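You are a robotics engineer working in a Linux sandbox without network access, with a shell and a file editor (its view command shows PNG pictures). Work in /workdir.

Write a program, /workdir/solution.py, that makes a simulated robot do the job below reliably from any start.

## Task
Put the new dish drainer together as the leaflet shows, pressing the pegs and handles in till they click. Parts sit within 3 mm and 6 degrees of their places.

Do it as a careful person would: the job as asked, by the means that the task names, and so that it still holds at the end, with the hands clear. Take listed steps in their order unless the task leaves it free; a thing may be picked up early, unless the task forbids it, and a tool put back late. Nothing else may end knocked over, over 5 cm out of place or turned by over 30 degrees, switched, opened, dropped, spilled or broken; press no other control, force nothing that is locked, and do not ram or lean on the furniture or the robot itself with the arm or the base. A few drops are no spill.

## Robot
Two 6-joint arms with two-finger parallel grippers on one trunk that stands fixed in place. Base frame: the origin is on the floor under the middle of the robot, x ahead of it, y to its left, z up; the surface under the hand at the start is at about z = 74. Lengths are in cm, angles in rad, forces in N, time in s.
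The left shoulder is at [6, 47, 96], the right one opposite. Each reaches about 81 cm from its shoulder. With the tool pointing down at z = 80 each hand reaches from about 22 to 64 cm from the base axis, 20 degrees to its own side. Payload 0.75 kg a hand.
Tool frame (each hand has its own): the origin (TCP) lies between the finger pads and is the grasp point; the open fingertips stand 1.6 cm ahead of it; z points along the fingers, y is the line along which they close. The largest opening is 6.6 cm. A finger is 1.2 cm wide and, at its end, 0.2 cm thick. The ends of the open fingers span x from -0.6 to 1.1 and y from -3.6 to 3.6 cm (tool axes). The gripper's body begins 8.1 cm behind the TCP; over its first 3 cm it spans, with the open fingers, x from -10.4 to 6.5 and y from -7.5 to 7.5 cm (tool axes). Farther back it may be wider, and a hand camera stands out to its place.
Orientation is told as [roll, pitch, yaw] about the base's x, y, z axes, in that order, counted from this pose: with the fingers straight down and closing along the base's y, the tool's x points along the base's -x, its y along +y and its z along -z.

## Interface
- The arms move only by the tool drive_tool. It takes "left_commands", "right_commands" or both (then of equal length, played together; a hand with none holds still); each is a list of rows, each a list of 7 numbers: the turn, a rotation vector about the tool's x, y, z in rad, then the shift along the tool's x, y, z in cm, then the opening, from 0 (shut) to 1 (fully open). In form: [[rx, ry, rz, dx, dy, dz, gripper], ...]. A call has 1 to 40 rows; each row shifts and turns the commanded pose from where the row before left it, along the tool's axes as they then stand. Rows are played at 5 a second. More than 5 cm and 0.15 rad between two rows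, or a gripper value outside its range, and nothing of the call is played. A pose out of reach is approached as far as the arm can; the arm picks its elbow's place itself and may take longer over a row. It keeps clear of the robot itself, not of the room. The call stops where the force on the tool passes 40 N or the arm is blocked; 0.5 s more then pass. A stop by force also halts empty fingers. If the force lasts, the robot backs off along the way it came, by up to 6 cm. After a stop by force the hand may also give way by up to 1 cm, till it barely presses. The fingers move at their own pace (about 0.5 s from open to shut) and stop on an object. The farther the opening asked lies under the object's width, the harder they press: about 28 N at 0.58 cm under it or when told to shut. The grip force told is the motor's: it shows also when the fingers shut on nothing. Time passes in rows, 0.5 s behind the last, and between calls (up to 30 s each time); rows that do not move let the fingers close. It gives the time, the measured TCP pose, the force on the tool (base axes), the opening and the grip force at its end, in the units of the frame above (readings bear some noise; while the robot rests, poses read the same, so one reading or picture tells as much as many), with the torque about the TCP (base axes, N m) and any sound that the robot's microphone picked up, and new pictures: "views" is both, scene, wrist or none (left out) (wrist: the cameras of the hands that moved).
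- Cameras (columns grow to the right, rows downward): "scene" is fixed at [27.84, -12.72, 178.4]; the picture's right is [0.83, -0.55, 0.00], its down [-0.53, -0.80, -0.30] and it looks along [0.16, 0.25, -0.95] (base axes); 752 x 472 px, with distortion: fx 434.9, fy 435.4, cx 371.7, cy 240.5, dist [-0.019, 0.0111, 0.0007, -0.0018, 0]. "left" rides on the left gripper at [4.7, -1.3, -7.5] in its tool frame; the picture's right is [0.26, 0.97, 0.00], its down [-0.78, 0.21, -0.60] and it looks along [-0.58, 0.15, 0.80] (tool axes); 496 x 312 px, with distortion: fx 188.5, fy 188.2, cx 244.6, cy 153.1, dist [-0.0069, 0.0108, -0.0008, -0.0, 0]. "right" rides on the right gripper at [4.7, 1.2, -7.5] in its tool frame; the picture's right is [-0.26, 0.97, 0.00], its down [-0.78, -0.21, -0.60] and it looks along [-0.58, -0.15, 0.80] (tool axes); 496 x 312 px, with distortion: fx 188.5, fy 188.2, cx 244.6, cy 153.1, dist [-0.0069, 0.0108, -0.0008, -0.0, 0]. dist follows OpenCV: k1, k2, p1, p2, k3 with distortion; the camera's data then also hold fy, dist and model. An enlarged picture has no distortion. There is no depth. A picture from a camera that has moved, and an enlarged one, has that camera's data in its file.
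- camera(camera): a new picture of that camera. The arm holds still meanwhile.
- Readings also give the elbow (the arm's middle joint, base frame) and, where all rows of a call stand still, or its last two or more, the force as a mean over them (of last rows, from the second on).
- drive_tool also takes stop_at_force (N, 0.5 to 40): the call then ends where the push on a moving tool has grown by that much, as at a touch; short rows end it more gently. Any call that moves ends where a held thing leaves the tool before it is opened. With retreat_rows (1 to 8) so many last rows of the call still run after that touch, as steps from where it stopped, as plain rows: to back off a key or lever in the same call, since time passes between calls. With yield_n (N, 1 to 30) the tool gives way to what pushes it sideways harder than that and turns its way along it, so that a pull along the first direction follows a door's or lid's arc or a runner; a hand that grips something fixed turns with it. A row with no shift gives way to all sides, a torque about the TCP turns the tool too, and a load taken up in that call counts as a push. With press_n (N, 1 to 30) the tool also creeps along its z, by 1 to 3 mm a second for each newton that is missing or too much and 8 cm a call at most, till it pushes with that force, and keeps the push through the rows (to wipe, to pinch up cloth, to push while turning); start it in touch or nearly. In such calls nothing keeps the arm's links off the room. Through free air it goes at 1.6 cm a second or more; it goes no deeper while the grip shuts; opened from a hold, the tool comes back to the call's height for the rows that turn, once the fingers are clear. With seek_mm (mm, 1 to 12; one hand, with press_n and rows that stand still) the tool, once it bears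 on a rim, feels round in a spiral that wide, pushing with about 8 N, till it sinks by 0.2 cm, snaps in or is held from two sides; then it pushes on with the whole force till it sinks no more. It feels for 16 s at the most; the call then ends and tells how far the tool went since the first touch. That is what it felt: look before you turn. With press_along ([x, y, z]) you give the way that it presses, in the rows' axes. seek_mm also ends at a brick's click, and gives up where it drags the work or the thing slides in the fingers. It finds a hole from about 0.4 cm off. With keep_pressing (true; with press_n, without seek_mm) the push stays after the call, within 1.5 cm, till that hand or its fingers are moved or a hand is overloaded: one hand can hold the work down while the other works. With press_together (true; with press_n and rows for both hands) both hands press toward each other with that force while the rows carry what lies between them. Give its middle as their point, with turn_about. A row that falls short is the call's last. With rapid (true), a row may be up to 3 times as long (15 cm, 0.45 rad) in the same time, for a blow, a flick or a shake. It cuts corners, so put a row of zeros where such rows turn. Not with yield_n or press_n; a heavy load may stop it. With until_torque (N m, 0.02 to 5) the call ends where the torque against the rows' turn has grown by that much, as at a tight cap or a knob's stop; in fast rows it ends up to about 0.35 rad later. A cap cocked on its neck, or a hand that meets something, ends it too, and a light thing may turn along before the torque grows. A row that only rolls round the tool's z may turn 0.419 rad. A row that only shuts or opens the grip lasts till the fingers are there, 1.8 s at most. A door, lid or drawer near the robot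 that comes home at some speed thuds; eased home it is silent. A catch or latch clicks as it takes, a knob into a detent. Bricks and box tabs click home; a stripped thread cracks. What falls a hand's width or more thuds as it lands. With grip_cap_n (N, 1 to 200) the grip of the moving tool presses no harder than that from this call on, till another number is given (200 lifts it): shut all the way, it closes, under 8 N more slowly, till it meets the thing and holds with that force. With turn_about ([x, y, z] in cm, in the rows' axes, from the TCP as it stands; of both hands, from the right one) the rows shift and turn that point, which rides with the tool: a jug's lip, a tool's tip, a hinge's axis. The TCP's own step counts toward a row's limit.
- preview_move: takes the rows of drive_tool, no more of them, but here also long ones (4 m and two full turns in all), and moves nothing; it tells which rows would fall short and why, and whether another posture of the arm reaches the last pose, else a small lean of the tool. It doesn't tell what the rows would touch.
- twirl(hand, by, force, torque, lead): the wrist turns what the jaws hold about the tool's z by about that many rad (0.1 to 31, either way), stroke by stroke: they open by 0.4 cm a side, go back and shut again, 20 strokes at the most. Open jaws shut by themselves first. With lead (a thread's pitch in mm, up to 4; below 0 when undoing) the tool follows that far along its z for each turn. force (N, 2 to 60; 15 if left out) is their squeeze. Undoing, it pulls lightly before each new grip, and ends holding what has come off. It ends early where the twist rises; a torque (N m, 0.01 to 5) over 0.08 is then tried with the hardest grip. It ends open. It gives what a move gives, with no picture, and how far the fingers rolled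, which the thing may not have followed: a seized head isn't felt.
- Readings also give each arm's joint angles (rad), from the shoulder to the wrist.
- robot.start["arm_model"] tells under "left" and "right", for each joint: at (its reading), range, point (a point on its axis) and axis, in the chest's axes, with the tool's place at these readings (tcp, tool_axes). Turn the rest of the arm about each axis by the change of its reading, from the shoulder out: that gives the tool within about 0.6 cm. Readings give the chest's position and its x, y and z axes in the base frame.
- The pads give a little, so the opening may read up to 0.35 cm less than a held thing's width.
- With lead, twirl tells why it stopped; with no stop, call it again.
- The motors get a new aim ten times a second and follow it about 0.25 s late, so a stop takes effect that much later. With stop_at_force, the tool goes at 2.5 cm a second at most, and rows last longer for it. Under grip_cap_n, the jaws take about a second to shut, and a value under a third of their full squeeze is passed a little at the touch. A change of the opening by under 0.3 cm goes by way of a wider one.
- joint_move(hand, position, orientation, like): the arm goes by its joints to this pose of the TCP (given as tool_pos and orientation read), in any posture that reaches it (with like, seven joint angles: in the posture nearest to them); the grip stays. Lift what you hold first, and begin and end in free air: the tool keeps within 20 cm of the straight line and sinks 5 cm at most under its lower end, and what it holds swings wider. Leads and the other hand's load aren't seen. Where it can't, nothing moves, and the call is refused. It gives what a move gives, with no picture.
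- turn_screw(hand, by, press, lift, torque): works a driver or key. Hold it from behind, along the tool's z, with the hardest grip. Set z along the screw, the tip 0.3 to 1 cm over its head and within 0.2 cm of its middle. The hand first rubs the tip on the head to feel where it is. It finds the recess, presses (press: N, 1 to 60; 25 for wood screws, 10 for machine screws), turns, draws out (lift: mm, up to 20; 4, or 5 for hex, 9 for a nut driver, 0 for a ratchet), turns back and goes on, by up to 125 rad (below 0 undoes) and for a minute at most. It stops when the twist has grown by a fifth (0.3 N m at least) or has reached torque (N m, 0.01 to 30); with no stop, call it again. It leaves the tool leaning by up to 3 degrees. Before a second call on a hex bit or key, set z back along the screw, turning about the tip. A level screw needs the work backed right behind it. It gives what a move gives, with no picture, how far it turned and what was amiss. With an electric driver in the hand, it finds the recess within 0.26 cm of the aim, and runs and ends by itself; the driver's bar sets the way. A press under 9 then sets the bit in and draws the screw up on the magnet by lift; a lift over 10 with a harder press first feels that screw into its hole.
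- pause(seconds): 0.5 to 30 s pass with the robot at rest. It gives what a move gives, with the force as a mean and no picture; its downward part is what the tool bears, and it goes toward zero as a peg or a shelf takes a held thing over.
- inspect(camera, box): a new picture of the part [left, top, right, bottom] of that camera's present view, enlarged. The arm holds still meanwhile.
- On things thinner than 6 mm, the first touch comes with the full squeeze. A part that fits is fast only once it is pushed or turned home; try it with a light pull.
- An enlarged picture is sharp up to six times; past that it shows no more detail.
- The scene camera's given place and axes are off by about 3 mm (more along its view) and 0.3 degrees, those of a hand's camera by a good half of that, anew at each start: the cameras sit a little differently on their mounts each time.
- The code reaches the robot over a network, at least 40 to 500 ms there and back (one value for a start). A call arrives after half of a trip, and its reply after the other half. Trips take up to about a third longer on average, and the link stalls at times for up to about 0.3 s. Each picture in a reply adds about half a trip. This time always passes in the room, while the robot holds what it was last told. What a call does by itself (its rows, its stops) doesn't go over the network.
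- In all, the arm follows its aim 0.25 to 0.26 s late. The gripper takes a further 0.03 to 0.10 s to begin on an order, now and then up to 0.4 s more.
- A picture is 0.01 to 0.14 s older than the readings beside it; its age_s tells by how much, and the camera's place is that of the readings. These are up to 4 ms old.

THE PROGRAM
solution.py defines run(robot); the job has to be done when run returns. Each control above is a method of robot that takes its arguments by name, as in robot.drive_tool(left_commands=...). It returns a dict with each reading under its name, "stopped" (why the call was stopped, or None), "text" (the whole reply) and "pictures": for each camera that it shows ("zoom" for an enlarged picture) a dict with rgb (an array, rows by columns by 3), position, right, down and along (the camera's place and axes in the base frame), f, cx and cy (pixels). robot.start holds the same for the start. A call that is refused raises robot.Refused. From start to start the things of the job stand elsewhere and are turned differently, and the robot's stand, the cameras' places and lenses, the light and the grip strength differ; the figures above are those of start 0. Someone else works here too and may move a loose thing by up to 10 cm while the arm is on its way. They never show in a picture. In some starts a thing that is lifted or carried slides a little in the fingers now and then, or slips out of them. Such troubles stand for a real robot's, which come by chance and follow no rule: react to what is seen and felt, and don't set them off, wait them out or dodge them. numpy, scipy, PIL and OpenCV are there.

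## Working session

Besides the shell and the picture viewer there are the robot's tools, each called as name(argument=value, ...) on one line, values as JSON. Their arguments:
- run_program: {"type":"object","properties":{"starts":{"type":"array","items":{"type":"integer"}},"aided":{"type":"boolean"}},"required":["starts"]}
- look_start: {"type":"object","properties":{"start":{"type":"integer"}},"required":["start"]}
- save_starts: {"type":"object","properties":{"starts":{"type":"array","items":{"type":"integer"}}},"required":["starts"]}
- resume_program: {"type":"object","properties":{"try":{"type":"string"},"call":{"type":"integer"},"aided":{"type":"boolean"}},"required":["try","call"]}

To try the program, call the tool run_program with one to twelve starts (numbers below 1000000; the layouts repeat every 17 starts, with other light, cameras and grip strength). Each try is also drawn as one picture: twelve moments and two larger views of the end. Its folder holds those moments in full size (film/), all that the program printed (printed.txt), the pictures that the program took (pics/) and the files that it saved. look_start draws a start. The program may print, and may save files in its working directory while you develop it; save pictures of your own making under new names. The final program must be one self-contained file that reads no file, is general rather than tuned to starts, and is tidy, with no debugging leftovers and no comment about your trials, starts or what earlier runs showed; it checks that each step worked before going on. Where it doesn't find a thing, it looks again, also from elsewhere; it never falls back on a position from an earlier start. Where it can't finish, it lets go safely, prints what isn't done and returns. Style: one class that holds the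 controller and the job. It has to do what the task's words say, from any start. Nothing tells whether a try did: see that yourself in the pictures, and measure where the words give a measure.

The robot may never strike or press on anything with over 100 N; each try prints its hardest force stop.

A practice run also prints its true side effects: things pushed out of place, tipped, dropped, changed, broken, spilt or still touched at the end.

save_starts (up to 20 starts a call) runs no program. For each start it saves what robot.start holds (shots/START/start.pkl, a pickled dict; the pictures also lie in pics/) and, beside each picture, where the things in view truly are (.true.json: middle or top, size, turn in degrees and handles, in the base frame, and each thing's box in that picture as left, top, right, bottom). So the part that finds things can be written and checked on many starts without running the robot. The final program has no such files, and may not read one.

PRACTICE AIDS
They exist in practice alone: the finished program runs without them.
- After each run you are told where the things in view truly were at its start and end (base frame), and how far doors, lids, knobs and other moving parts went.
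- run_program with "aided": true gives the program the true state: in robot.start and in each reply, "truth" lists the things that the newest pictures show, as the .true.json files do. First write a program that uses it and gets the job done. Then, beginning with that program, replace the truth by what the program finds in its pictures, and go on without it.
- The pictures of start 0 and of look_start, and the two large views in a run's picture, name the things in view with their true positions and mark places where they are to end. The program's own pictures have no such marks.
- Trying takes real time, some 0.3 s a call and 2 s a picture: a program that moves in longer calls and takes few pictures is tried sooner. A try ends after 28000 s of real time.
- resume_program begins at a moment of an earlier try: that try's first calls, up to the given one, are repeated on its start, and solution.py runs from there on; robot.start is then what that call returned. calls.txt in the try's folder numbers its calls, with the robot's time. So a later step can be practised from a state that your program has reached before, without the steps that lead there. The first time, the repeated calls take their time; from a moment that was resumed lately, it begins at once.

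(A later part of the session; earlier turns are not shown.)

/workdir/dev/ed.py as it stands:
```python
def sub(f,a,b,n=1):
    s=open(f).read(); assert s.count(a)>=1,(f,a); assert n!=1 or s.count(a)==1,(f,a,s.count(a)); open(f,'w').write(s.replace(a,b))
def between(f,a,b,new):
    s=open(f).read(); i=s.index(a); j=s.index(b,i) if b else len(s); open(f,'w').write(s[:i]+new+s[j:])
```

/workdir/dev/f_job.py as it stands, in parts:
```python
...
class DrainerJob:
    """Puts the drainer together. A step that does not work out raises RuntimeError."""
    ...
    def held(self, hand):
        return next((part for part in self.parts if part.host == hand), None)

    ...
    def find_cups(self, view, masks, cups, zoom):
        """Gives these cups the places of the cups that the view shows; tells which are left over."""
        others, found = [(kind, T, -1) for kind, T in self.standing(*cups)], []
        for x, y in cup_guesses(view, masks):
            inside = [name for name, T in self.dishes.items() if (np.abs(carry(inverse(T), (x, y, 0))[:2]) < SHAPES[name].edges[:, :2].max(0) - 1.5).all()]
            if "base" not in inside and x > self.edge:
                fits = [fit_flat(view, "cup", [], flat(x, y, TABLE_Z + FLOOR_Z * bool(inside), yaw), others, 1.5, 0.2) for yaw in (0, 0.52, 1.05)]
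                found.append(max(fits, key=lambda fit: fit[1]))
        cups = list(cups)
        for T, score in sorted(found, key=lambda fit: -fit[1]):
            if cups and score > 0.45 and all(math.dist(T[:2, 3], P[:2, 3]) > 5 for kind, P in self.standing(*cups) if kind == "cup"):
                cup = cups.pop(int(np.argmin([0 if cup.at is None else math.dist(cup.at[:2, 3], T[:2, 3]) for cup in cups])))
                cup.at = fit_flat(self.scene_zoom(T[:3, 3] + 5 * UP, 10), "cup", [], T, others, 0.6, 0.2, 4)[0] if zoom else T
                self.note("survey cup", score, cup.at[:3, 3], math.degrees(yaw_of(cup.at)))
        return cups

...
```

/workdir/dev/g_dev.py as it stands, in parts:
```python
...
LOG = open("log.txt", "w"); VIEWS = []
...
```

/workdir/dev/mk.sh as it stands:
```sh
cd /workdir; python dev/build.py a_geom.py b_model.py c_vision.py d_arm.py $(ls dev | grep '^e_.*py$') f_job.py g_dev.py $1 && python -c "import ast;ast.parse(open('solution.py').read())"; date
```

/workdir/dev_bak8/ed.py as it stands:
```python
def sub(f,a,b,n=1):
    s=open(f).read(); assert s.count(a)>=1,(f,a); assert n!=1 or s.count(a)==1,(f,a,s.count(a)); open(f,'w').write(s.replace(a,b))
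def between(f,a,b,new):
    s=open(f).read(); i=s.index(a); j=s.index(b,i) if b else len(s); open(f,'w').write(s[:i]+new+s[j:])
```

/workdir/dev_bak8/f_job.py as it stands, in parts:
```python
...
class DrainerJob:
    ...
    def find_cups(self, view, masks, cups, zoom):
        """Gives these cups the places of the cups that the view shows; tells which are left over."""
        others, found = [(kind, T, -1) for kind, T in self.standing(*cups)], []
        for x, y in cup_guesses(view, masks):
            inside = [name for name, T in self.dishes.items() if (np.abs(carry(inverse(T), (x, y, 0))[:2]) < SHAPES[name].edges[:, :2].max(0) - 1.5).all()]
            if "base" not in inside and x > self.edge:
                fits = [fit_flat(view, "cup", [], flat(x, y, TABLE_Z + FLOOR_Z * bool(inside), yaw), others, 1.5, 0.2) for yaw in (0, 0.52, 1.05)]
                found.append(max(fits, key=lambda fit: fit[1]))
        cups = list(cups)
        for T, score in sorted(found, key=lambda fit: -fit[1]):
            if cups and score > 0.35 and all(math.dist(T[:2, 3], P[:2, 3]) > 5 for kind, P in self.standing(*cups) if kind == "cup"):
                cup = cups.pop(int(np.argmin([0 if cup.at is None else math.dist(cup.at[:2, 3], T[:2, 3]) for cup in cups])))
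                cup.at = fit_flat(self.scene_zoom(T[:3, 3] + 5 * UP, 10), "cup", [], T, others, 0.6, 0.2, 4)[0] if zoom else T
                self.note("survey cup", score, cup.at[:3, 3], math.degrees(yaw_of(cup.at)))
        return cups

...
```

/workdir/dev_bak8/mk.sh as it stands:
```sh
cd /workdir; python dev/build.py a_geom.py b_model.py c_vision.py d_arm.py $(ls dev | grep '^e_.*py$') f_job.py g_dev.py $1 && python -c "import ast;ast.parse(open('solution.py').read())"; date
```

```bash
cd /workdir; grep -H "survey cup" runs/03[01]_*/log.txt | awk '$4<0.6' | cut -c1-110; grep -h "survey cup" runs/03[01]_*/log.txt | wc -l
```

```text
runs/030_start41/log.txt:12/6 survey cup 0.57 [ 39.22 -33.34  74.  ] 21.86 
runs/030_start41/log.txt:12/7 survey cup 0.51 [35.77  6.11 74.  ] 37.30 
runs/030_start41/log.txt:121/44 survey cup 0.55 [ 39.22 -33.34  74.  ] 21.85 
runs/030_start42/log.txt:13/7 survey cup 0.51 [ 46.57 -24.55  74.4 ] -4.74 
runs/030_start42/log.txt:88/24 survey cup 0.50 [ 47.92 -25.35  74.4 ] 85.86 
runs/030_start44/log.txt:12/7 survey cup 0.56 [ 46.16 -36.38  74.4 ] -11.55 
runs/030_start44/log.txt:120/46 survey cup 0.57 [ 46.16 -36.38  74.4 ] -11.55 
runs/030_start45/log.txt:159/41 survey cup 0.49 [ 51.85 -58.61  74.  ] 29.51 
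runs/030_start51/log.txt:160/62 survey cup 0.57 [34.52 56.51 74.  ] 4.41 
runs/030_start56/log.txt:13/6 survey cup 0.52 [ 52.4  -29.66  74.4 ] 18.40 
runs/030_start56/log.txt:13/7 survey cup 0.42 [ 37.65 -37.4   74.  ] 75.77 
runs/030_start56/log.txt:83/24 survey cup 0.52 [ 52.4  -29.66  74.4 ] 18.40 
runs/030_start56/log.txt:83/25 survey cup 0.44 [ 37.65 -37.4   74.  ] -14.04 
runs/030_start56/log.txt:497/212 survey cup 0.51 [ 52.4  -29.67  74.4 ] 18.52 
runs/030_start56/log.txt:497/213 survey cup 0.43 [ 37.65 -37.4   74.  ] -14.05 
runs/031_start57/log.txt:124/35 survey cup 0.38 [ 44.08 -37.5   74.  ] 0.48 
runs/031_start57/log.txt:225/60 survey cup 0.38 [ 44.09 -37.49  74.  ] 0.87 
runs/031_start57/log.txt:668/271 survey cup 0.37 [ 44.09 -37.48  74.  ] 0.74 
runs/031_start57/log.txt:737/285 survey cup 0.39 [ 44.09 -37.5   74.  ] 1.37 
runs/031_start57/log.txt:801/299 survey cup 0.39 [ 44.1  -37.49  74.  ] 1.43 
runs/031_start57/log.txt:865/313 survey cup 0.39 [ 44.1 -37.5  74. ] 1.36 
runs/031_start57/log.txt:923/327 survey cup 0.39 [ 44.09 -37.49  74.  ] 1.32 
runs/031_start58/log.txt:12/6 survey cup 0.58 [ 38.14 -33.77  74.  ] 22.32 
runs/031_start58/log.txt:12/7 survey cup 0.53 [34.92  5.74 74.  ] 37.54 
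runs/031_start58/log.txt:119/44 survey cup 0.58 [ 38.14 -33.77  74.  ] 22.27 
runs/031_start59/log.txt:12/7 survey cup 0.53 [ 47.47 -24.83  74.4 ] 1.81 
runs/031_start59/log.txt:83/25 survey cup 0.53 [ 47.51 -24.85  74.4 ] 1.71 
runs/031_start61/log.txt:13/7 survey cup 0.51 [ 47.07 -36.24  74.4 ] -11.46 
runs/031_start61/log.txt:132/43 survey cup 0.51 [ 47.07 -36.24  74.4 ] -11.44 
runs/031_start62/log.txt:12/7 survey cup 0.59 [ 50.38 -30.43  74.4 ] 70.49 
runs/031_start62/log.txt:123/44 survey cup 0.58 [ 50.47 -30.55  74.4 ] 70.81 
runs/031_start62/log.txt:483/226 survey cup 0.57 [ 50.47 -30.55  74.4 ] 70.80 
runs/031_start63/log.txt:12/7 survey cup 0.45 [ 44.5  -21.32  74.4 ] 40.99 
runs/031_start63/log.txt:64/22 survey cup 0.45 [ 44.5  -21.32  74.4 ] 40.98 
runs/031_start64/log.txt:12/6 survey cup 0.59 [ 43.41 -38.5   74.4 ] 67.11 
runs/031_start64/log.txt:12/7 survey cup 0.57 [ 55.57 -33.9   74.4 ] 11.06 
runs/031_start64/log.txt:76/22 survey cup 0.59 [ 43.41 -38.5   74.4 ] 67.06 
runs/031_start64/log.txt:76/23 survey cup 0.57 [ 55.57 -33.9   74.4 ] 10.97 
runs/031_start64/log.txt:437/195 survey cup 0.59 [ 43.41 -38.5   74.4 ] 67.10 
runs/031_start64/log.txt:437/196 survey cup 0.59 [ 55.57 -33.9   74.4 ] 10.94 
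runs/031_start66/log.txt:12/7 survey cup 0.52 [ 42.1  -28.88  74.4 ] -4.94 
runs/031_start66/log.txt:72/24 survey cup 0.52 [ 42.13 -29.35  74.4 ] -5.01 
runs/031_start67/log.txt:13/7 survey cup 0.59 [ 55.46 -14.55  74.4 ] 0.31 
runs/031_start67/log.txt:72/23 survey cup 0.58 [ 55.46 -14.55  74.4 ] 0.28 
runs/031_start67/log.txt:532/236 survey cup 0.58 [ 55.46 -14.55  74.4 ] 0.27 
124
```

```bash
cd /workdir/dev; python - <<'E'
from ed import *
sub('f_job.py','if cups and score > 0.45 and','if cups and score > 0.35 and')
E
cat > x9.py <<'E'
_listen = DrainerJob.listen; DEAF = set()
def listen(self, reply):
    p = self.held('left') or self.held('right')
    if p and p.kind not in DEAF and re.search('snap|click', reply['text']):
        DEAF.add(p.kind); print('   DEAF', p.kind, file=LOG)
        reply = dict(reply, text=re.sub('snap|click', 'xx', reply['text']))
    return _listen(self, reply)
DrainerJob.listen = listen
E
sh mk.sh x9.py
```

```text
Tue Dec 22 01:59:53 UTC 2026
```

run_program(starts=[68,69,70,71,72,73,74,75,76,77,78,79], aided=true)

```text
start 68: the program ran to its end; ended at 1172 s after 515 calls; force stops 0; side effects: none; picture: runs/032_start68/film.png
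truly, at the start (base frame, cm): drainer base middle [57.1, 14.8, 75.2], turned 93.0 degrees; tall plate hoop middle [60.7, 52.9, 79.1], turned -89.0 degrees; tall plate hoop middle [46.8, 45.7, 79.1], turned -89.0 degrees; tall plate hoop middle [60.9, 38.9, 79.1], turned -89.0 degrees; low plate hoop middle [46.7, 52.7, 77.7], turned -89.0 degrees; low plate hoop middle [60.8, 45.9, 77.7], turned -89.0 degrees; low plate hoop middle [46.9, 38.7, 77.7], turned -89.0 degrees; cutlery cup middle [34.6, 0.5, 78.7], turned -128.0 degrees; cutlery cup middle [33.0, 15.3, 78.7], turned -95.0 degrees; tumbler peg middle [39.9, -11.8, 79.1], turned 94.0 degrees; tumbler peg middle [40.2, -16.8, 79.1], turned 94.0 degrees; tumbler peg middle [40.5, -21.8, 79.1], turned 94.0 degrees; tumbler peg middle [40.9, -26.7, 79.1], turned 94.0 degrees; drainer handle middle [57.0, -20.2, 77.6], turned -86.0 degrees; drainer handle middle [57.4, -26.2, 77.6], turned -86.0 degrees; peg packing tray middle [50.9, -18.6, 74.8], turned -86.0 degrees
truly, at the end (base frame, cm): drainer base middle [43.4, 8.4, 75.2], turned -4.0 degrees; tall plate hoop middle [34.8, 13.2, 79.2], turned 176.0 degrees; tall plate hoop middle [31.9, 13.4, 79.2], turned 176.0 degrees; tall plate hoop middle [37.8, 13.0, 79.2], turned 176.0 degrees; low plate hoop middle [43.5, 12.6, 77.8], turned 176.0 degrees; low plate hoop middle [40.6, 12.8, 77.8], turned 176.0 degrees; low plate hoop middle [46.4, 12.4, 77.8], turned 176.0 degrees; cutlery cup middle [53.4, 14.9, 79.2], turned 176.0 degrees; cutlery cup middle [52.9, 7.9, 79.2], turned 176.0 degrees; tumbler peg middle [39.3, 1.4, 79.2], turned 147.0 degrees; tumbler peg middle [32.1, 1.9, 79.2], turned 145.0 degrees; tumbler peg middle [46.6, 1.0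, 79.2], turned -126.0 degrees; tumbler peg middle [53.7, 0.5, 79.2], turned -154.0 degrees; drainer handle middle [28.3, 9.4, 77.7], turned -4.0 degrees; drainer handle middle [58.6, 7.4, 77.7], turned -4.0 degrees
The drainer is put together.

start 69: the program ran to its end; ended at 1151 s after 504 calls; force stops 0; side effects: none; picture: runs/032_start69/film.png
truly, at the start (base frame, cm): drainer base middle [53.2, 4.8, 75.2], turned 178.0 degrees; tall plate hoop middle [64.2, 38.8, 79.1], turned -86.0 degrees; tall plate hoop middle [50.7, 30.9, 79.1], turned -86.0 degrees; tall plate hoop middle [65.2, 24.9, 79.1], turned -86.0 degrees; low plate hoop middle [50.2, 37.8, 77.7], turned -86.0 degrees; low plate hoop middle [64.7, 31.9, 77.7], turned -86.0 degrees; low plate hoop middle [51.2, 23.9, 77.7], turned -86.0 degrees; cutlery cup middle [38.5, -26.5, 78.7], turned -86.0 degrees; cutlery cup middle [37.4, -36.1, 78.7], turned 14.0 degrees; tumbler peg middle [47.2, -23.6, 79.1], turned 91.0 degrees; tumbler peg middle [47.3, -28.6, 79.1], turned 91.0 degrees; tumbler peg middle [47.4, -33.6, 79.1], turned 91.0 degrees; tumbler peg middle [47.4, -38.6, 79.1], turned 91.0 degrees; drainer handle middle [63.8, -32.9, 77.6], turned -89.0 degrees; drainer handle middle [63.9, -38.9, 77.6], turned -89.0 degrees; peg packing tray middle [57.8, -30.9, 74.8], turned -89.0 degrees
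truly, at the end (base frame, cm): drainer base middle [47.4, -0.8, 75.2], turned -36.0 degrees; tall plate hoop middle [42.6, 7.8, 79.2], turned -36.0 degrees; tall plate hoop middle [45.0, 6.1, 79.2], turned -36.0 degrees; tall plate hoop middle [40.3, 9.5, 79.2], turned -36.0 degrees; low plate hoop middle [47.3, 4.4, 77.8], turned -36.0 degrees; low plate hoop middle [49.7, 2.7, 77.8], turned -36.0 degrees; low plate hoop middle [52.0, 1.0, 77.8], turned -36.0 degrees; cutlery cup middle [59.2, -0.5, 79.2], turned 144.0 degrees; cutlery cup middle [55.1, -6.2, 79.2], turned -126.0 degrees; tumbler peg middle [51.7, -13.0, 79.2], turned 114.0 degrees; tumbler peg middle [45.9, -8.8, 79.2], turned 144.0 degrees; tumbler peg middle [40.2, -4.6, 79.2], turned 114.0 degrees; tumbler peg middle [34.2, -0.5, 79.2], turned 143.0 degrees; drainer handle middle [35.0, 8.1, 77.7], turned -36.0 degrees; drainer handle middle [59.7, -9.7, 77.7], turned 144.0 degrees
The drainer is put together.

start 70: the program ran to its end; ended at 1305 s after 577 calls; force stops 0; side effects: none; picture: runs/032_start70/film.png
truly, at the start (base frame, cm): drainer base middle [52.5, 14.1, 75.2], turned -88.0 degrees; tall plate hoop middle [60.0, 55.0, 79.1], turned -88.0 degrees; tall plate hoop middle [46.3, 47.5, 79.1], turned -88.0 degrees; tall plate hoop middle [60.6, 41.0, 79.1], turned -88.0 degrees; low plate hoop middle [46.1, 54.5, 77.7], turned -88.0 degrees; low plate hoop middle [60.3, 48.0, 77.7], turned -88.0 degrees; low plate hoop middle [46.6, 40.5, 77.7], turned -88.0 degrees; cutlery cup middle [58.1, -12.7, 79.1], turned -60.0 degrees; cutlery cup middle [34.1, 2.3, 78.7], turned -104.0 degrees; tumbler peg middle [40.5, -9.8, 79.1], turned 91.0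 degrees; tumbler peg middle [40.5, -14.8, 79.1], turned 91.0 degrees; tumbler peg middle [40.6, -19.8, 79.1], turned 91.0 degrees; tumbler peg middle [40.7, -24.8, 79.1], turned 91.0 degrees; drainer handle middle [57.1, -19.0, 77.6], turned -89.0 degrees; drainer handle middle [57.2, -25.0, 77.6], turned -89.0 degrees; hoop packing tray middle [53.3, 47.7, 74.8], turned -88.0 degrees
truly, at the end (base frame, cm): drainer base middle [43.4, 7.5, 75.2], turned -10.0 degrees; tall plate hoop middle [38.3, 12.7, 79.2], turned -10.0 degrees; tall plate hoop middle [32.5, 13.8, 79.2], turned -10.0 degrees; tall plate hoop middle [35.4, 13.3, 79.2], turned -10.0 degrees; low plate hoop middle [44.0, 11.7, 77.8], turned -10.0 degrees; low plate hoop middle [46.8, 11.2, 77.8], turned -10.0 degrees; low plate hoop middle [41.1, 12.2, 77.8], turned -10.0 degrees; cutlery cup middle [52.7, 6.0, 79.2], turned 80.0 degrees; cutlery cup middle [54.0, 12.9, 79.2], turned 80.0 degrees; tumbler peg middle [31.3, 2.2, 79.2], turned 140.0 degrees; tumbler peg middle [38.5, 0.9, 79.2], turned 139.0 degrees; tumbler peg middle [45.6, -0.3, 79.2], turned 141.0 degrees; tumbler peg middle [52.8, -1.4, 79.2], turned 52.0 degrees; drainer handle middle [28.4, 10.2, 77.7], turned -10.0 degrees; drainer handle middle [58.4, 4.9, 77.7], turned -10.0 degrees
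The drainer is put together.

start 71: the program ran to its end; ended at 937 s after 467 calls; force stops 0; side effects: none; picture: runs/032_start71/film.png
truly, at the start (base frame, cm): drainer base middle [47.3, -3.9, 75.2], turned -89.0 degrees; tall plate hoop middle [54.5, 33.9, 79.1], turned -90.0 degrees; tall plate hoop middle [40.5, 26.9, 79.1], turned -90.0 degrees; tall plate hoop middle [54.5, 19.9, 79.1], turned -90.0 degrees; low plate hoop middle [40.5, 33.9, 77.7], turned -90.0 degrees; low plate hoop middle [54.5, 26.9, 77.7], turned -90.0 degrees; low plate hoop middle [40.5, 19.9, 77.7], turned -90.0 degrees; cutlery cup middle [54.6, -31.5, 79.1], turned -89.0 degrees; cutlery cup middle [30.3, -12.7, 78.7], turned -110.0 degrees; tumbler peg middle [34.6, -31.0, 79.1], turned 91.0 degrees; tumbler peg middle [34.7, -36.0, 79.1], turned 91.0 degrees; tumbler peg middle [34.9, -41.0, 79.1], turned 91.0 degrees; tumbler peg middle [35.0, -46.0, 79.1], turned 91.0 degrees; drainer handle middle [51.3, -40.1, 77.6], turned -89.0 degrees; drainer handle middle [51.5, -46.1, 77.6], turned -89.0 degrees; hoop packing tray middle [47.5, 26.9, 74.8], turned -90.0 degrees
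truly, at the end (base frame, cm): drainer base middle [39.9, -6.7, 75.2], turned -59.0 degrees; tall plate hoop middle [38.9, 3.0, 79.2], turned 121.0 degrees; tall plate hoop middle [37.4, 5.6, 79.2], turned 121.0 degrees; tall plate hoop middle [40.4, 0.6, 79.2], turned 121.0 degrees; low plate hoop middle [43.4, -4.4, 77.8], turned 121.0 degrees; low plate hoop middle [41.9, -1.9, 77.8], turned 121.0 degrees; low plate hoop middle [44.9, -6.9, 77.8], turned 121.0 degrees; cutlery cup middle [51.0, -11.2, 79.2], turned -59.0 degrees; cutlery cup middle [45.0, -14.7, 79.2], turned 121.0 degrees; tumbler peg middle [39.3, -19.5, 79.2], turned 31.0 degrees; tumbler peg middle [35.5, -13.5, 79.2], turned 31.0 degrees; tumbler peg middle [31.8, -7.3, 79.2], turned 31.0 degrees; tumbler peg middle [28.1, -1.1, 79.2], turned 31.0 degrees; drainer handle middle [47.7, -19.7, 77.7], turned -59.0 degrees; drainer handle middle [32.1, 6.3, 77.7], turned -59.0 degrees
The drainer is put together.

start 72: the program ran to its end; ended at 1036 s after 522 calls; force stops 0; side effects: none; picture: runs/032_start72/film.png
truly, at the start (base frame, cm): drainer base middle [56.6, 14.3, 75.2], turned -93.0 degrees; tall plate hoop middle [61.8, 52.1, 79.1], turned -90.0 degrees; tall plate hoop middle [47.7, 45.1, 79.1], turned -90.0 degrees; tall plate hoop middle [61.7, 38.1, 79.1], turned -90.0 degrees; low plate hoop middle [47.8, 52.1, 77.7], turned -90.0 degrees; low plate hoop middle [61.7, 45.1, 77.7], turned -90.0 degrees; low plate hoop middle [47.7, 38.1, 77.7], turned -90.0 degrees; cutlery cup middle [54.8, -34.0, 78.7], turned -57.0 degrees; cutlery cup middle [38.7, 13.3, 78.7], turned -132.0 degrees; tumbler peg middle [45.0, -9.0, 79.1], turned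 90.0 degrees; tumbler peg middle [45.0, -14.0, 79.1], turned 90.0 degrees; tumbler peg middle [45.0, -19.0, 79.1], turned 90.0 degrees; tumbler peg middle [45.0, -24.0, 79.1], turned 90.0 degrees; drainer handle middle [61.5, -18.5, 77.6], turned -90.0 degrees; drainer handle middle [61.5, -24.5, 77.6], turned -90.0 degrees; hoop packing tray middle [54.7, 45.1, 74.8], turned -90.0 degrees
truly, at the end (base frame, cm): drainer base middle [48.5, 9.6, 75.2], turned -11.0 degrees; tall plate hoop middle [40.6, 15.5, 79.2], turned -11.0 degrees; tall plate hoop middle [37.7, 16.0, 79.2], turned -11.0 degrees; tall plate hoop middle [43.4, 14.9, 79.2], turned -11.0 degrees; low plate hoop middle [49.1, 13.7, 77.8], turned -11.0 degrees; low plate hoop middle [46.3, 14.3, 77.8], turned -11.0 degrees; low plate hoop middle [52.0, 13.1, 77.8], turned 169.0 degrees; cutlery cup middle [57.8, 7.9, 79.2], turned 169.0 degrees; cutlery cup middle [59.2, 14.8, 79.2], turned -11.0 degrees; tumbler peg middle [36.5, 4.5, 79.2], turned 139.0 degrees; tumbler peg middle [43.5, 3.1, 79.2], turned 139.0 degrees; tumbler peg middle [50.7, 1.8, 79.2], turned 138.0 degrees; tumbler peg middle [57.6, 0.5, 79.2], turned 49.0 degrees; drainer handle middle [33.6, 12.5, 77.7], turned -12.0 degrees; drainer handle middle [63.4, 6.6, 77.7], turned -11.0 degrees
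The drainer is put together.

start 73: the program ran to its end; ended at 1071 s after 512 calls; force stops 0; side effects: none; picture: runs/032_start73/film.png
truly, at the start (base frame, cm): drainer base middle [51.8, 0.1, 75.2], turned 85.0 degrees; tall plate hoop middle [64.1, 40.1, 79.1], turned -88.0 degrees; tall plate hoop middle [50.3, 32.7, 79.1], turned -88.0 degrees; tall plate hoop middle [64.5, 26.1, 79.1], turned -88.0 degrees; low plate hoop middle [50.1, 39.6, 77.7], turned -88.0 degrees; low plate hoop middle [64.3, 33.1, 77.7], turned -88.0 degrees; low plate hoop middle [50.5, 25.7, 77.7], turned -88.0 degrees; cutlery cup middle [52.4, -29.6, 79.1], turned 19.0 degrees; cutlery cup middle [37.7, -37.4, 78.7], turned -14.0 degrees; tumbler peg middle [46.1, -25.7, 79.1], turned 93.0 degrees; tumbler peg middle [46.4, -30.7, 79.1], turned 93.0 degrees; tumbler peg middle [46.6, -35.7, 79.1], turned 93.0 degrees; tumbler peg middle [46.9, -40.7, 79.1], turned 93.0 degrees; drainer handle middle [63.1, -34.4, 77.6], turned -87.0 degrees; drainer handle middle [63.4, -40.4, 77.6], turned -87.0 degrees; peg packing tray middle [57.0, -32.7, 74.8], turned -87.0 degrees
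truly, at the end (base frame, cm): drainer base middle [50.3, -2.7, 75.2], turned -29.0 degrees; tall plate hoop middle [44.5, 5.3, 79.2], turned 151.0 degrees; tall plate hoop middle [42.0, 6.7, 79.2], turned 152.0 degrees; tall plate hoop middle [47.1, 3.9, 79.2], turned 151.0 degrees; low plate hoop middle [52.2, 1.1, 77.8], turned 151.0 degrees; low plate hoop middle [49.6, 2.5, 77.8], turned 151.0 degrees; low plate hoop middle [54.7, -0.3, 77.8], turned 152.0 degrees; cutlery cup middle [62.1, -0.9, 79.2], turned 61.0 degrees; cutlery cup middle [58.7, -7.1, 79.2], turned 61.0 degrees; tumbler peg middle [56.2, -14.2, 79.2], turned 121.0 degrees; tumbler peg middle [50.0, -10.8, 79.2], turned 123.0 degrees; tumbler peg middle [43.7, -7.3, 79.2], turned 150.0 degrees; tumbler peg middle [37.4, -3.8, 79.2], turned 30.0 degrees; drainer handle middle [37.0, 4.6, 77.7], turned -29.0 degrees; drainer handle middle [63.7, -10.0, 77.7], turned -29.0 degrees
the cup is not where it was
The drainer is put together.

start 74: the program ran to its end; ended at 1056 s after 522 calls; force stops 0; side effects: none; picture: runs/032_start74/film.png
truly, at the start (base frame, cm): drainer base middle [52.3, 10.8, 75.2], turned -94.0 degrees; tall plate hoop middle [53.9, 49.3, 79.1], turned -93.0 degrees; tall plate hoop middle [39.6, 43.1, 79.1], turned -93.0 degrees; tall plate hoop middle [53.1, 35.3, 79.1], turned -93.0 degrees; low plate hoop middle [40.0, 50.1, 77.7], turned -93.0 degrees; low plate hoop middle [53.5, 42.3, 77.7], turned -93.0 degrees; low plate hoop middle [39.2, 36.1, 77.7], turned -93.0 degrees; cutlery cup middle [64.6, -20.6, 78.7], turned -37.0 degrees; cutlery cup middle [29.6, -3.1, 78.7], turned 63.0 degrees; tumbler peg middle [35.0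, -14.0, 79.1], turned 90.0 degrees; tumbler peg middle [35.0, -19.0, 79.1], turned 90.0 degrees; tumbler peg middle [35.0, -24.0, 79.1], turned 90.0 degrees; tumbler peg middle [35.0, -29.0, 79.1], turned 90.0 degrees; drainer handle middle [51.5, -23.5, 77.6], turned -90.0 degrees; drainer handle middle [51.5, -29.5, 77.6], turned -90.0 degrees; peg packing tray middle [45.5, -21.5, 74.8], turned -90.0 degrees
truly, at the end (base frame, cm): drainer base middle [40.8, 3.7, 75.2], turned -7.0 degrees; tall plate hoop middle [35.3, 8.5, 79.2], turned -7.0 degrees; tall plate hoop middle [29.5, 9.2, 79.2], turned -6.0 degrees; tall plate hoop middle [32.5, 8.9, 79.2], turned -7.0 degrees; low plate hoop middle [41.1, 7.9, 77.8], turned -7.0 degrees; low plate hoop middle [44.0, 7.6, 77.8], turned -7.0 degrees; low plate hoop middle [38.2, 8.2, 77.8], turned -7.0 degrees; cutlery cup middle [51.1, 9.7, 79.2], turned -7.0 degrees; cutlery cup middle [50.2, 2.8, 79.2], turned 83.0 degrees; tumbler peg middle [50.6, -4.9, 79.2], turned 140.0 degrees; tumbler peg middle [43.6, -3.9, 79.2], turned 143.0 degrees; tumbler peg middle [36.3, -3.0, 79.2], turned 23.0 degrees; tumbler peg middle [29.2, -2.2, 79.2], turned 84.0 degrees; drainer handle middle [55.9, 1.9, 77.7], turned -7.0 degrees; drainer handle middle [25.7, 5.4, 77.7], turned -7.0 degrees
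The drainer is put together.

start 75: the program ran to its end; ended at 1216 s after 620 calls; force stops 0; side effects: none; picture: runs/032_start75/film.png
truly, at the start (base frame, cm): drainer base middle [54.2, 14.2, 75.2], turned -89.0 degrees; tall plate hoop middle [59.2, 52.0, 79.1], turned -94.0 degrees; tall plate hoop middle [44.7, 46.0, 79.1], turned -94.0 degrees; tall plate hoop middle [58.2, 38.0, 79.1], turned -94.0 degrees; low plate hoop middle [45.2, 53.0, 77.7], turned -94.0 degrees; low plate hoop middle [58.7, 45.0, 77.7], turned -94.0 degrees; low plate hoop middle [44.2, 39.0, 77.7], turned -94.0 degrees; cutlery cup middle [38.3, -33.6, 78.7], turned 113.0 degrees; cutlery cup middle [35.0, 6.0, 78.7], turned 37.0 degrees; tumbler peg middle [40.0, -9.0, 79.1], turned 90.0 degrees; tumbler peg middle [40.0, -14.0, 79.1], turned 90.0 degrees; tumbler peg middle [40.0, -19.0, 79.1], turned 90.0 degrees; tumbler peg middle [40.0, -24.0, 79.1], turned 90.0 degrees; drainer handle middle [56.5, -18.5, 77.6], turned -90.0 degrees; drainer handle middle [56.5, -24.5, 77.6], turned -90.0 degrees; peg packing tray middle [50.5, -16.5, 74.8], turned -90.0 degrees
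truly, at the end (base frame, cm): drainer base middle [44.3, 9.3, 75.2], turned -8.0 degrees; tall plate hoop middle [38.9, 14.3, 79.2], turned -8.0 degrees; tall plate hoop middle [33.2, 15.0, 79.2], turned -8.0 degrees; tall plate hoop middle [36.1, 14.6, 79.2], turned -8.0 degrees; low plate hoop middle [44.7, 13.5, 77.8], turned -8.0 degrees; low plate hoop middle [47.6, 13.0, 77.8], turned -8.0 degrees; low plate hoop middle [41.8, 13.9, 77.8], turned -8.0 degrees; cutlery cup middle [54.7, 15.1, 79.2], turned 172.0 degrees; cutlery cup middle [53.7, 8.2, 79.2], turned 82.0 degrees; tumbler peg middle [32.6, 3.5, 79.2], turned 143.0 degrees; tumbler peg middle [39.8, 2.6, 79.2], turned 120.0 degrees; tumbler peg middle [47.0, 1.6, 79.2], turned 142.0 degrees; tumbler peg middle [54.2, 0.9, 79.2], turned 51.0 degrees; drainer handle middle [29.3, 11.3, 77.7], turned -8.0 degrees; drainer handle middle [59.4, 7.3, 77.7], turned -8.0 degrees
Not done: a peg does not sit in its socket

start 76: the program ran to its end; ended at 915 s after 454 calls; force stops 0; side effects: none; picture: runs/032_start76/film.png
truly, at the start (base frame, cm): drainer base middle [48.6, 10.2, 75.2], turned 157.0 degrees; tall plate hoop middle [57.7, 48.3, 79.1], turned -88.0 degrees; tall plate hoop middle [43.9, 40.9, 79.1], turned -88.0 degrees; tall plate hoop middle [58.1, 34.3, 79.1], turned -88.0 degrees; low plate hoop middle [43.7, 47.9, 77.7], turned -88.0 degrees; low plate hoop middle [57.9, 41.3, 77.7], turned -88.0 degrees; low plate hoop middle [44.1, 33.9, 77.7], turned -88.0 degrees; cutlery cup middle [47.0, -24.5, 79.1], turned 180.0 degrees; cutlery cup middle [53.0, -39.2, 78.7], turned -65.0 degrees; tumbler peg middle [40.0, -14.0, 79.1], turned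 90.0 degrees; tumbler peg middle [40.0, -19.0, 79.1], turned 90.0 degrees; tumbler peg middle [40.0, -24.0, 79.1], turned 90.0 degrees; tumbler peg middle [40.0, -29.0, 79.1], turned 90.0 degrees; drainer handle middle [56.5, -23.5, 77.6], turned -90.0 degrees; drainer handle middle [56.5, -29.5, 77.6], turned -90.0 degrees; peg packing tray middle [50.5, -21.5, 74.8], turned -90.0 degrees
truly, at the end (base frame, cm): drainer base middle [44.4, 5.0, 75.2], turned -10.0 degrees; tall plate hoop middle [36.4, 10.7, 79.2], turned -10.0 degrees; tall plate hoop middle [33.5, 11.2, 79.2], turned -10.0 degrees; tall plate hoop middle [39.2, 10.2, 79.2], turned -10.0 degrees; low plate hoop middle [44.9, 9.2, 77.8], turned -10.0 degrees; low plate hoop middle [47.8, 8.7, 77.8], turned -10.0 degrees; low plate hoop middle [42.1, 9.7, 77.8], turned -10.0 degrees; cutlery cup middle [53.8, 3.6, 79.2], turned -100.0 degrees; cutlery cup middle [55.0, 10.5, 79.2], turned 80.0 degrees; tumbler peg middle [32.5, -0.1, 79.2], turned 20.0 degrees; tumbler peg middle [39.6, -1.5, 79.2], turned 140.0 degrees; tumbler peg middle [46.7, -2.7, 79.2], turned 140.0 degrees; tumbler peg middle [53.8, -3.9, 79.2], turned 50.0 degrees; drainer handle middle [29.4, 7.7, 77.7], turned -10.0 degrees; drainer handle middle [59.4, 2.4, 77.7], turned -10.0 degrees
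The drainer is put together.

start 77: the program ran to its end; ended at 987 s after 504 calls; force stops 0; side effects: none; picture: runs/032_start77/film.png
truly, at the start (base frame, cm): drainer base middle [48.3, 4.7, 75.2], turned -86.0 degrees; tall plate hoop middle [55.1, 44.0, 79.1], turned -95.0 degrees; tall plate hoop middle [40.6, 38.1, 79.1], turned -95.0 degrees; tall plate hoop middle [54.0, 30.0, 79.1], turned -95.0 degrees; low plate hoop middle [41.2, 45.1, 77.7], turned -95.0 degrees; low plate hoop middle [54.5, 37.0, 77.7], turned -95.0 degrees; low plate hoop middle [40.0, 31.2, 77.7], turned -95.0 degrees; cutlery cup middle [29.9, -5.2, 78.7], turned 101.0 degrees; cutlery cup middle [39.7, -44.3, 78.7], turned 19.0 degrees; tumbler peg middle [35.0, -19.0, 79.1], turned 90.0 degrees; tumbler peg middle [35.0, -24.0, 79.1], turned 90.0 degrees; tumbler peg middle [35.0, -29.0, 79.1], turned 90.0 degrees; tumbler peg middle [35.0, -34.0, 79.1], turned 90.0 degrees; drainer handle middle [51.5, -28.5, 77.6], turned -90.0 degrees; drainer handle middle [51.5, -34.5, 77.6], turned -90.0 degrees; peg packing tray middle [45.5, -26.5, 74.8], turned -90.0 degrees
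truly, at the end (base frame, cm): drainer base middle [40.0, 2.5, 75.2], turned -25.0 degrees; tall plate hoop middle [33.7, 10.1, 79.2], turned -25.0 degrees; tall plate hoop middle [31.1, 11.4, 79.2], turned -25.0 degrees; tall plate hoop middle [36.3, 8.9, 79.2], turned -25.0 degrees; low plate hoop middle [41.6, 6.4, 77.8], turned -25.0 degrees; low plate hoop middle [39.0, 7.7, 77.8], turned -25.0 degrees; low plate hoop middle [44.2, 5.2, 77.8], turned 155.0 degrees; cutlery cup middle [48.7, -1.3, 79.2], turned 65.0 degrees; cutlery cup middle [51.6, 5.0, 79.2], turned 65.0 degrees; tumbler peg middle [46.6, -8.7, 79.2], turned 124.0 degrees; tumbler peg middle [40.2, -5.5, 79.2], turned 34.0 degrees; tumbler peg middle [33.6, -2.4, 79.2], turned 35.0 degrees; tumbler peg middle [27.2, 0.6, 79.2], turned 65.0 degrees; drainer handle middle [26.2, 9.0, 77.7], turned -25.0 degrees; drainer handle middle [53.7, -4.0, 77.7], turned -25.0 degrees
The drainer is put together.

start 78: the program ran to its end; ended at 1059 s after 531 calls; force stops 0; side effects: none; picture: runs/032_start78/film.png
truly, at the start (base frame, cm): drainer base middle [55.5, -0.3, 75.2], turned -89.0 degrees; tall plate hoop middle [60.1, 38.9, 79.1], turned -88.0 degrees; tall plate hoop middle [46.4, 31.3, 79.1], turned -88.0 degrees; tall plate hoop middle [60.7, 24.9, 79.1], turned -88.0 degrees; low plate hoop middle [46.1, 38.3, 77.7], turned -88.0 degrees; low plate hoop middle [60.4, 31.9, 77.7], turned -88.0 degrees; low plate hoop middle [46.7, 24.3, 77.7], turned -88.0 degrees; cutlery cup middle [46.9, -36.4, 79.1], turned -11.0 degrees; cutlery cup middle [34.9, -5.4, 78.7], turned 138.0 degrees; tumbler peg middle [41.3, -24.5, 79.1], turned 90.0 degrees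; tumbler peg middle [41.4, -29.5, 79.1], turned 90.0 degrees; tumbler peg middle [41.4, -34.5, 79.1], turned 90.0 degrees; tumbler peg middle [41.4, -39.5, 79.1], turned 90.0 degrees; drainer handle middle [57.9, -33.8, 77.6], turned -90.0 degrees; drainer handle middle [57.9, -39.8, 77.6], turned -90.0 degrees; peg packing tray middle [51.9, -31.9, 74.8], turned -90.0 degrees
truly, at the end (base frame, cm): drainer base middle [46.3, -1.1, 75.2], turned -31.0 degrees; tall plate hoop middle [40.7, 7.1, 79.2], turned -31.0 degrees; tall plate hoop middle [38.3, 8.6, 79.2], turned -31.0 degrees; tall plate hoop middle [43.2, 5.7, 79.2], turned -31.0 degrees; low plate hoop middle [45.8, 4.2, 77.8], turned -31.0 degrees; low plate hoop middle [50.7, 1.2, 77.8], turned -31.0 degrees; low plate hoop middle [48.2, 2.7, 77.8], turned -31.0 degrees; cutlery cup middle [54.6, -5.7, 79.2], turned -121.0 degrees; cutlery cup middle [58.1, 0.3, 79.2], turned -31.0 degrees; tumbler peg middle [33.3, -1.6, 79.2], turned 29.0 degrees; tumbler peg middle [39.5, -5.5, 79.2], turned -90.0 degrees; tumbler peg middle [45.6, -9.1, 79.2], turned 121.0 degrees; tumbler peg middle [52.0, -12.8, 79.2], turned 121.0 degrees; drainer handle middle [59.3, -8.8, 77.7], turned -31.0 degrees; drainer handle middle [33.2, 6.7, 77.7], turned -31.0 degrees
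the hoop_tray is not where it was
The drainer is put together.

start 79: the program ran to its end; ended at 922 s after 471 calls; force stops 0; side effects: none; picture: runs/032_start79/film.png
truly, at the start (base frame, cm): drainer base middle [49.1, -4.7, 75.2], turned -86.0 degrees; tall plate hoop middle [54.7, 33.7, 79.1], turned -89.0 degrees; tall plate hoop middle [40.8, 26.5, 79.1], turned -89.0 degrees; tall plate hoop middle [55.0, 19.7, 79.1], turned -89.0 degrees; low plate hoop middle [40.7, 33.5, 77.7], turned -89.0 degrees; low plate hoop middle [54.8, 26.7, 77.7], turned -89.0 degrees; low plate hoop middle [41.0, 19.5, 77.7], turned -89.0 degrees; cutlery cup middle [29.3, -7.4, 78.7], turned 164.0 degrees; cutlery cup middle [50.1, -30.3, 79.1], turned -19.0 degrees; tumbler peg middle [35.0, -29.0, 79.1], turned 90.0 degrees; tumbler peg middle [35.0, -34.0, 79.1], turned 90.0 degrees; tumbler peg middle [35.0, -39.0, 79.1], turned 90.0 degrees; tumbler peg middle [35.0, -44.0, 79.1], turned 90.0 degrees; drainer handle middle [51.5, -38.5, 77.6], turned -90.0 degrees; drainer handle middle [51.5, -44.5, 77.6], turned -90.0 degrees; peg packing tray middle [45.5, -36.5, 74.8], turned -90.0 degrees
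truly, at the end (base frame, cm): drainer base middle [40.2, -4.3, 75.2], turned -48.0 degrees; tall plate hoop middle [37.4, 5.1, 79.2], turned 132.0 degrees; tall plate hoop middle [35.5, 7.3, 79.2], turned 132.0 degrees; tall plate hoop middle [39.3, 2.9, 79.2], turned 132.0 degrees; low plate hoop middle [43.2, -1.4, 77.8], turned 132.0 degrees; low plate hoop middle [41.3, 0.8, 77.8], turned 132.0 degrees; low plate hoop middle [45.1, -3.6, 77.8], turned 132.0 degrees; cutlery cup middle [51.9, -6.6, 79.2], turned 132.0 degrees; cutlery cup middle [46.6, -11.3, 79.2], turned -49.0 degrees; tumbler peg middle [41.9, -17.0, 79.2], turned 42.0 degrees; tumbler peg middle [37.1, -11.7, 79.2], turned 42.0 degrees; tumbler peg middle [32.4, -6.3, 79.2], turned 42.0 degrees; tumbler peg middle [27.7, -1.0, 79.2], turned -108.0 degrees; drainer handle middle [30.1, 7.0, 77.7], turned -49.0 degrees; drainer handle middle [50.3, -15.7, 77.7], turned -48.0 degrees
The drainer is put together.
```

```bash
cd /workdir; grep -H "TUG\|VERDICT\|TROUBLE" runs/032_*/log.txt | sed 's/runs.032_start//; s/.log.txt//; s/ base \[.*//' | cut -c1-200
```

```text
68:719/318 TUG handle False 0.70 [-0.15 -0.02 0.57 | 0.1 0.3 0.2] [-0.07 -0.07 0.50 | -0.3 0.4 -0.2] TRUE d [ 0.02 -0.08] z 0.8 yaw 0 tilt 1
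68:935/410 TUG peg True 0.76 [-0.42 -0.06 -0.01 | 0.4 0.6 -0.4] [-0.07 -0.03 0.01 | 0.4 0.6 -0.3] TRUE d [-0.05 -0.03] z 0.1 yaw 0 tilt 1
68:1171/514 END 14 VERDICT ok 
69:664/285 TUG handle True 0.45 [0.22 -0.07 0.04 | -0.8 -0.9 -0.2] [0.10 -0.19 0.34 | -0.8 -0.6 -0.4] TRUE d [ 0.07 -0.05] z 0.2 yaw -0 tilt 0
69:712/311 TUG handle False 0.46 [-0.18 0.10 0.37 | 0.4 -0.3 0.0] [-0.21 -0.05 0.37 | 0.8 -0.3 -0.0] TRUE d [-0.06  0.01] z 0.5 yaw -0 tilt 0
69:945/406 TUG peg True 0.57 [-1.06 -0.11 0.12 | 0.1 2.9 -0.3] [-0.82 -0.08 0.29 | 0.9 3.4 -0.1] TRUE d [-0.23 -0.01] z 0.3 yaw -1 tilt 3
69:1150/503 END 14 VERDICT ok 
70:723/315 TUG handle False 0.81 [-0.08 -0.18 0.20 | -0.3 -0.7 -0.3] [0.05 -0.05 0.24 | -0.7 -1.8 -0.2] TRUE d [0.02 0.04] z 0.4 yaw 0 tilt 0
70:1103/484 TUG peg True 0.44 [-0.02 -0.57 -0.09 | 1.2 -0.3 0.3] [-0.00 -0.32 0.17 | 0.8 -0.3 0.2] TRUE d [-0.1   0.05] z 0.2 yaw 2 tilt 0
70:1304/576 END 14 VERDICT ok 
71:651/310 TUG handle True 0.71 [-0.25 0.06 0.13 | -0.4 -0.2 0.0] [-0.05 0.02 -0.02 | 0.1 -0.1 0.3] TRUE d [-0.1   0.02] z 0.2 yaw 0 tilt 0
71:773/377 TUG peg True 0.76 [0.24 -0.31 0.09 | -0.8 -0.3 0.1] [0.06 -0.07 0.02 | -0.7 -0.3 -0.4] TRUE d [ 0.01 -0.08] z 0.2 yaw 0 tilt 1
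71:937/466 END 14 VERDICT ok 
72:584/295 TUG handle False 0.75 [-0.03 -0.19 0.26 | -1.9 -0.9 -0.8] [0.10 -0.09 0.25 | -2.1 -1.0 -0.6] TRUE d [0.03 0.09] z 0.5 yaw 0 tilt 0
72:869/430 TUG peg True 0.53 [-0.35 -0.93 -0.99 | 0.7 2.0 0.0] [-0.46 -0.76 -1.00 | 0.5 1.7 0.2] TRUE d [-0.02 -0.58] z 0.1 yaw -1 tilt 5
72:1036/521 END 14 VERDICT ok 
73:481/209 TROUBLE the cup is not where it was 
73:658/300 TUG handle False 0.71 [-0.05 0.02 0.57 | 0.3 -1.0 0.1] [0.02 0.07 0.53 | 0.8 -1.4 0.3] TRUE d [0.04 0.06] z 0.8 yaw 0 tilt 0
73:881/409 TUG peg True 0.78 [0.15 -0.03 0.80 | -1.2 0.6 -0.3] [-0.10 0.06 -0.02 | 0.7 2.0 -0.8] TRUE d [-0.1  0.2] z 0.9 yaw -2 tilt 1
73:1071/511 END 14 VERDICT ok 
74:648/322 TUG handle True 0.64 [-0.26 -0.06 -0.07 | 0.1 -0.3 -0.5] [-0.02 0.01 -0.15 | 0.2 -0.5 -0.2] TRUE d [0.02 0.01] z 0.1 yaw 0 tilt 0
74:874/421 TUG peg True 0.81 [0.04 -0.15 0.30 | -0.5 -0.0 0.1] [-0.01 0.01 -0.01 | 0.3 -0.1 -0.1] TRUE d [-0.01  0.03] z 0.4 yaw 1 tilt 1
74:1056/521 END 14 VERDICT ok 
75:701/350 TUG handle True 0.75 [0.00 -0.13 0.27 | -1.2 -2.0 -0.2] [0.06 -0.10 -0.08 | -0.8 -3.2 -0.5] TRUE d [0.04 0.09] z 0.5 yaw 0 tilt 1
75:912/449 TUG peg True 0.60 [-0.06 -0.40 0.05 | 0.8 -0.4 0.1] [-0.09 -0.17 0.05 | 0.6 -1.1 -0.1] TRUE d [-0.17 -0.18] z 0.1 yaw -1 tilt 2
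75:1216/619 END 14 VERDICT ok 
76:562/283 TUG handle True 0.48 [-0.23 -0.43 0.13 | 0.3 -0.5 -0.1] [-0.05 -0.39 0.00 | 0.1 -1.4 -0.2] TRUE d [-0.05 -0.04] z 0.3 yaw 0 tilt 0
76:746/364 TUG peg True 0.72 [-0.16 -0.50 0.29 | -1.5 0.2 0.2] [-0.14 -0.24 0.16 | -1.6 -0.3 0.2] TRUE d [ 0.03 -0.02] z 0.2 yaw 1 tilt 1
76:915/453 END 14 VERDICT ok 
77:677/333 TUG handle True 0.75 [-0.18 0.05 0.19 | 0.0 -0.6 -0.2] [-0.04 0.08 0.15 | 0.1 -0.5 -0.5] TRUE d [0.06 0.05] z 0.0 yaw -1 tilt 0
77:822/413 TUG peg True 0.73 [0.14 -0.43 -0.26 | -0.6 -0.3 0.2] [0.06 -0.12 -0.35 | -0.2 -0.5 -0.0] TRUE d [ 0.04 -0.02] z 0.1 yaw 0 tilt 0
77:986/503 END 14 VERDICT ok 
78:364/181 TROUBLE the hoop_tray is not where it was 
78:636/311 TUG handle True 0.64 [-0.22 -0.23 -0.14 | -0.1 -1.0 -0.5] [0.01 -0.06 -0.19 | -0.2 -1.4 -0.3] TRUE d [ 0. -0.] z 0.1 yaw 0 tilt 0
78:845/412 TUG peg True 0.36 [-0.54 0.01 0.03 | 0.1 0.4 0.2] [-0.59 -0.06 0.28 | 0.6 -0.4 -0.6] TRUE d [-0.08 -0.03] z 0.1 yaw 1 tilt 1
78:878/436 TUG peg True 0.45 [-0.35 0.02 -0.18 | -0.5 -1.3 -0.0] [-0.21 0.03 -0.02 | -0.3 -1.2 -0.5] TRUE d [ 0.01 -0.08] z 0.2 yaw 2 tilt 1
78:1058/530 END 14 VERDICT ok 
79:640/309 TUG handle True 0.75 [-0.04 0.03 0.26 | 0.5 -1.1 -0.5] [0.04 0.03 -0.08 | -0.4 -0.6 -0.7] TRUE d [-0.09 -0.05] z 0.4 yaw 0 tilt 1
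79:758/377 TUG peg True 0.77 [0.16 0.42 0.02 | 0.3 -0.1 0.1] [0.15 0.15 -0.10 | -0.4 0.3 -0.4] TRUE d [-0.01  0.11] z 0.2 yaw 0 tilt 1
79:922/470 END 14 VERDICT ok 
```

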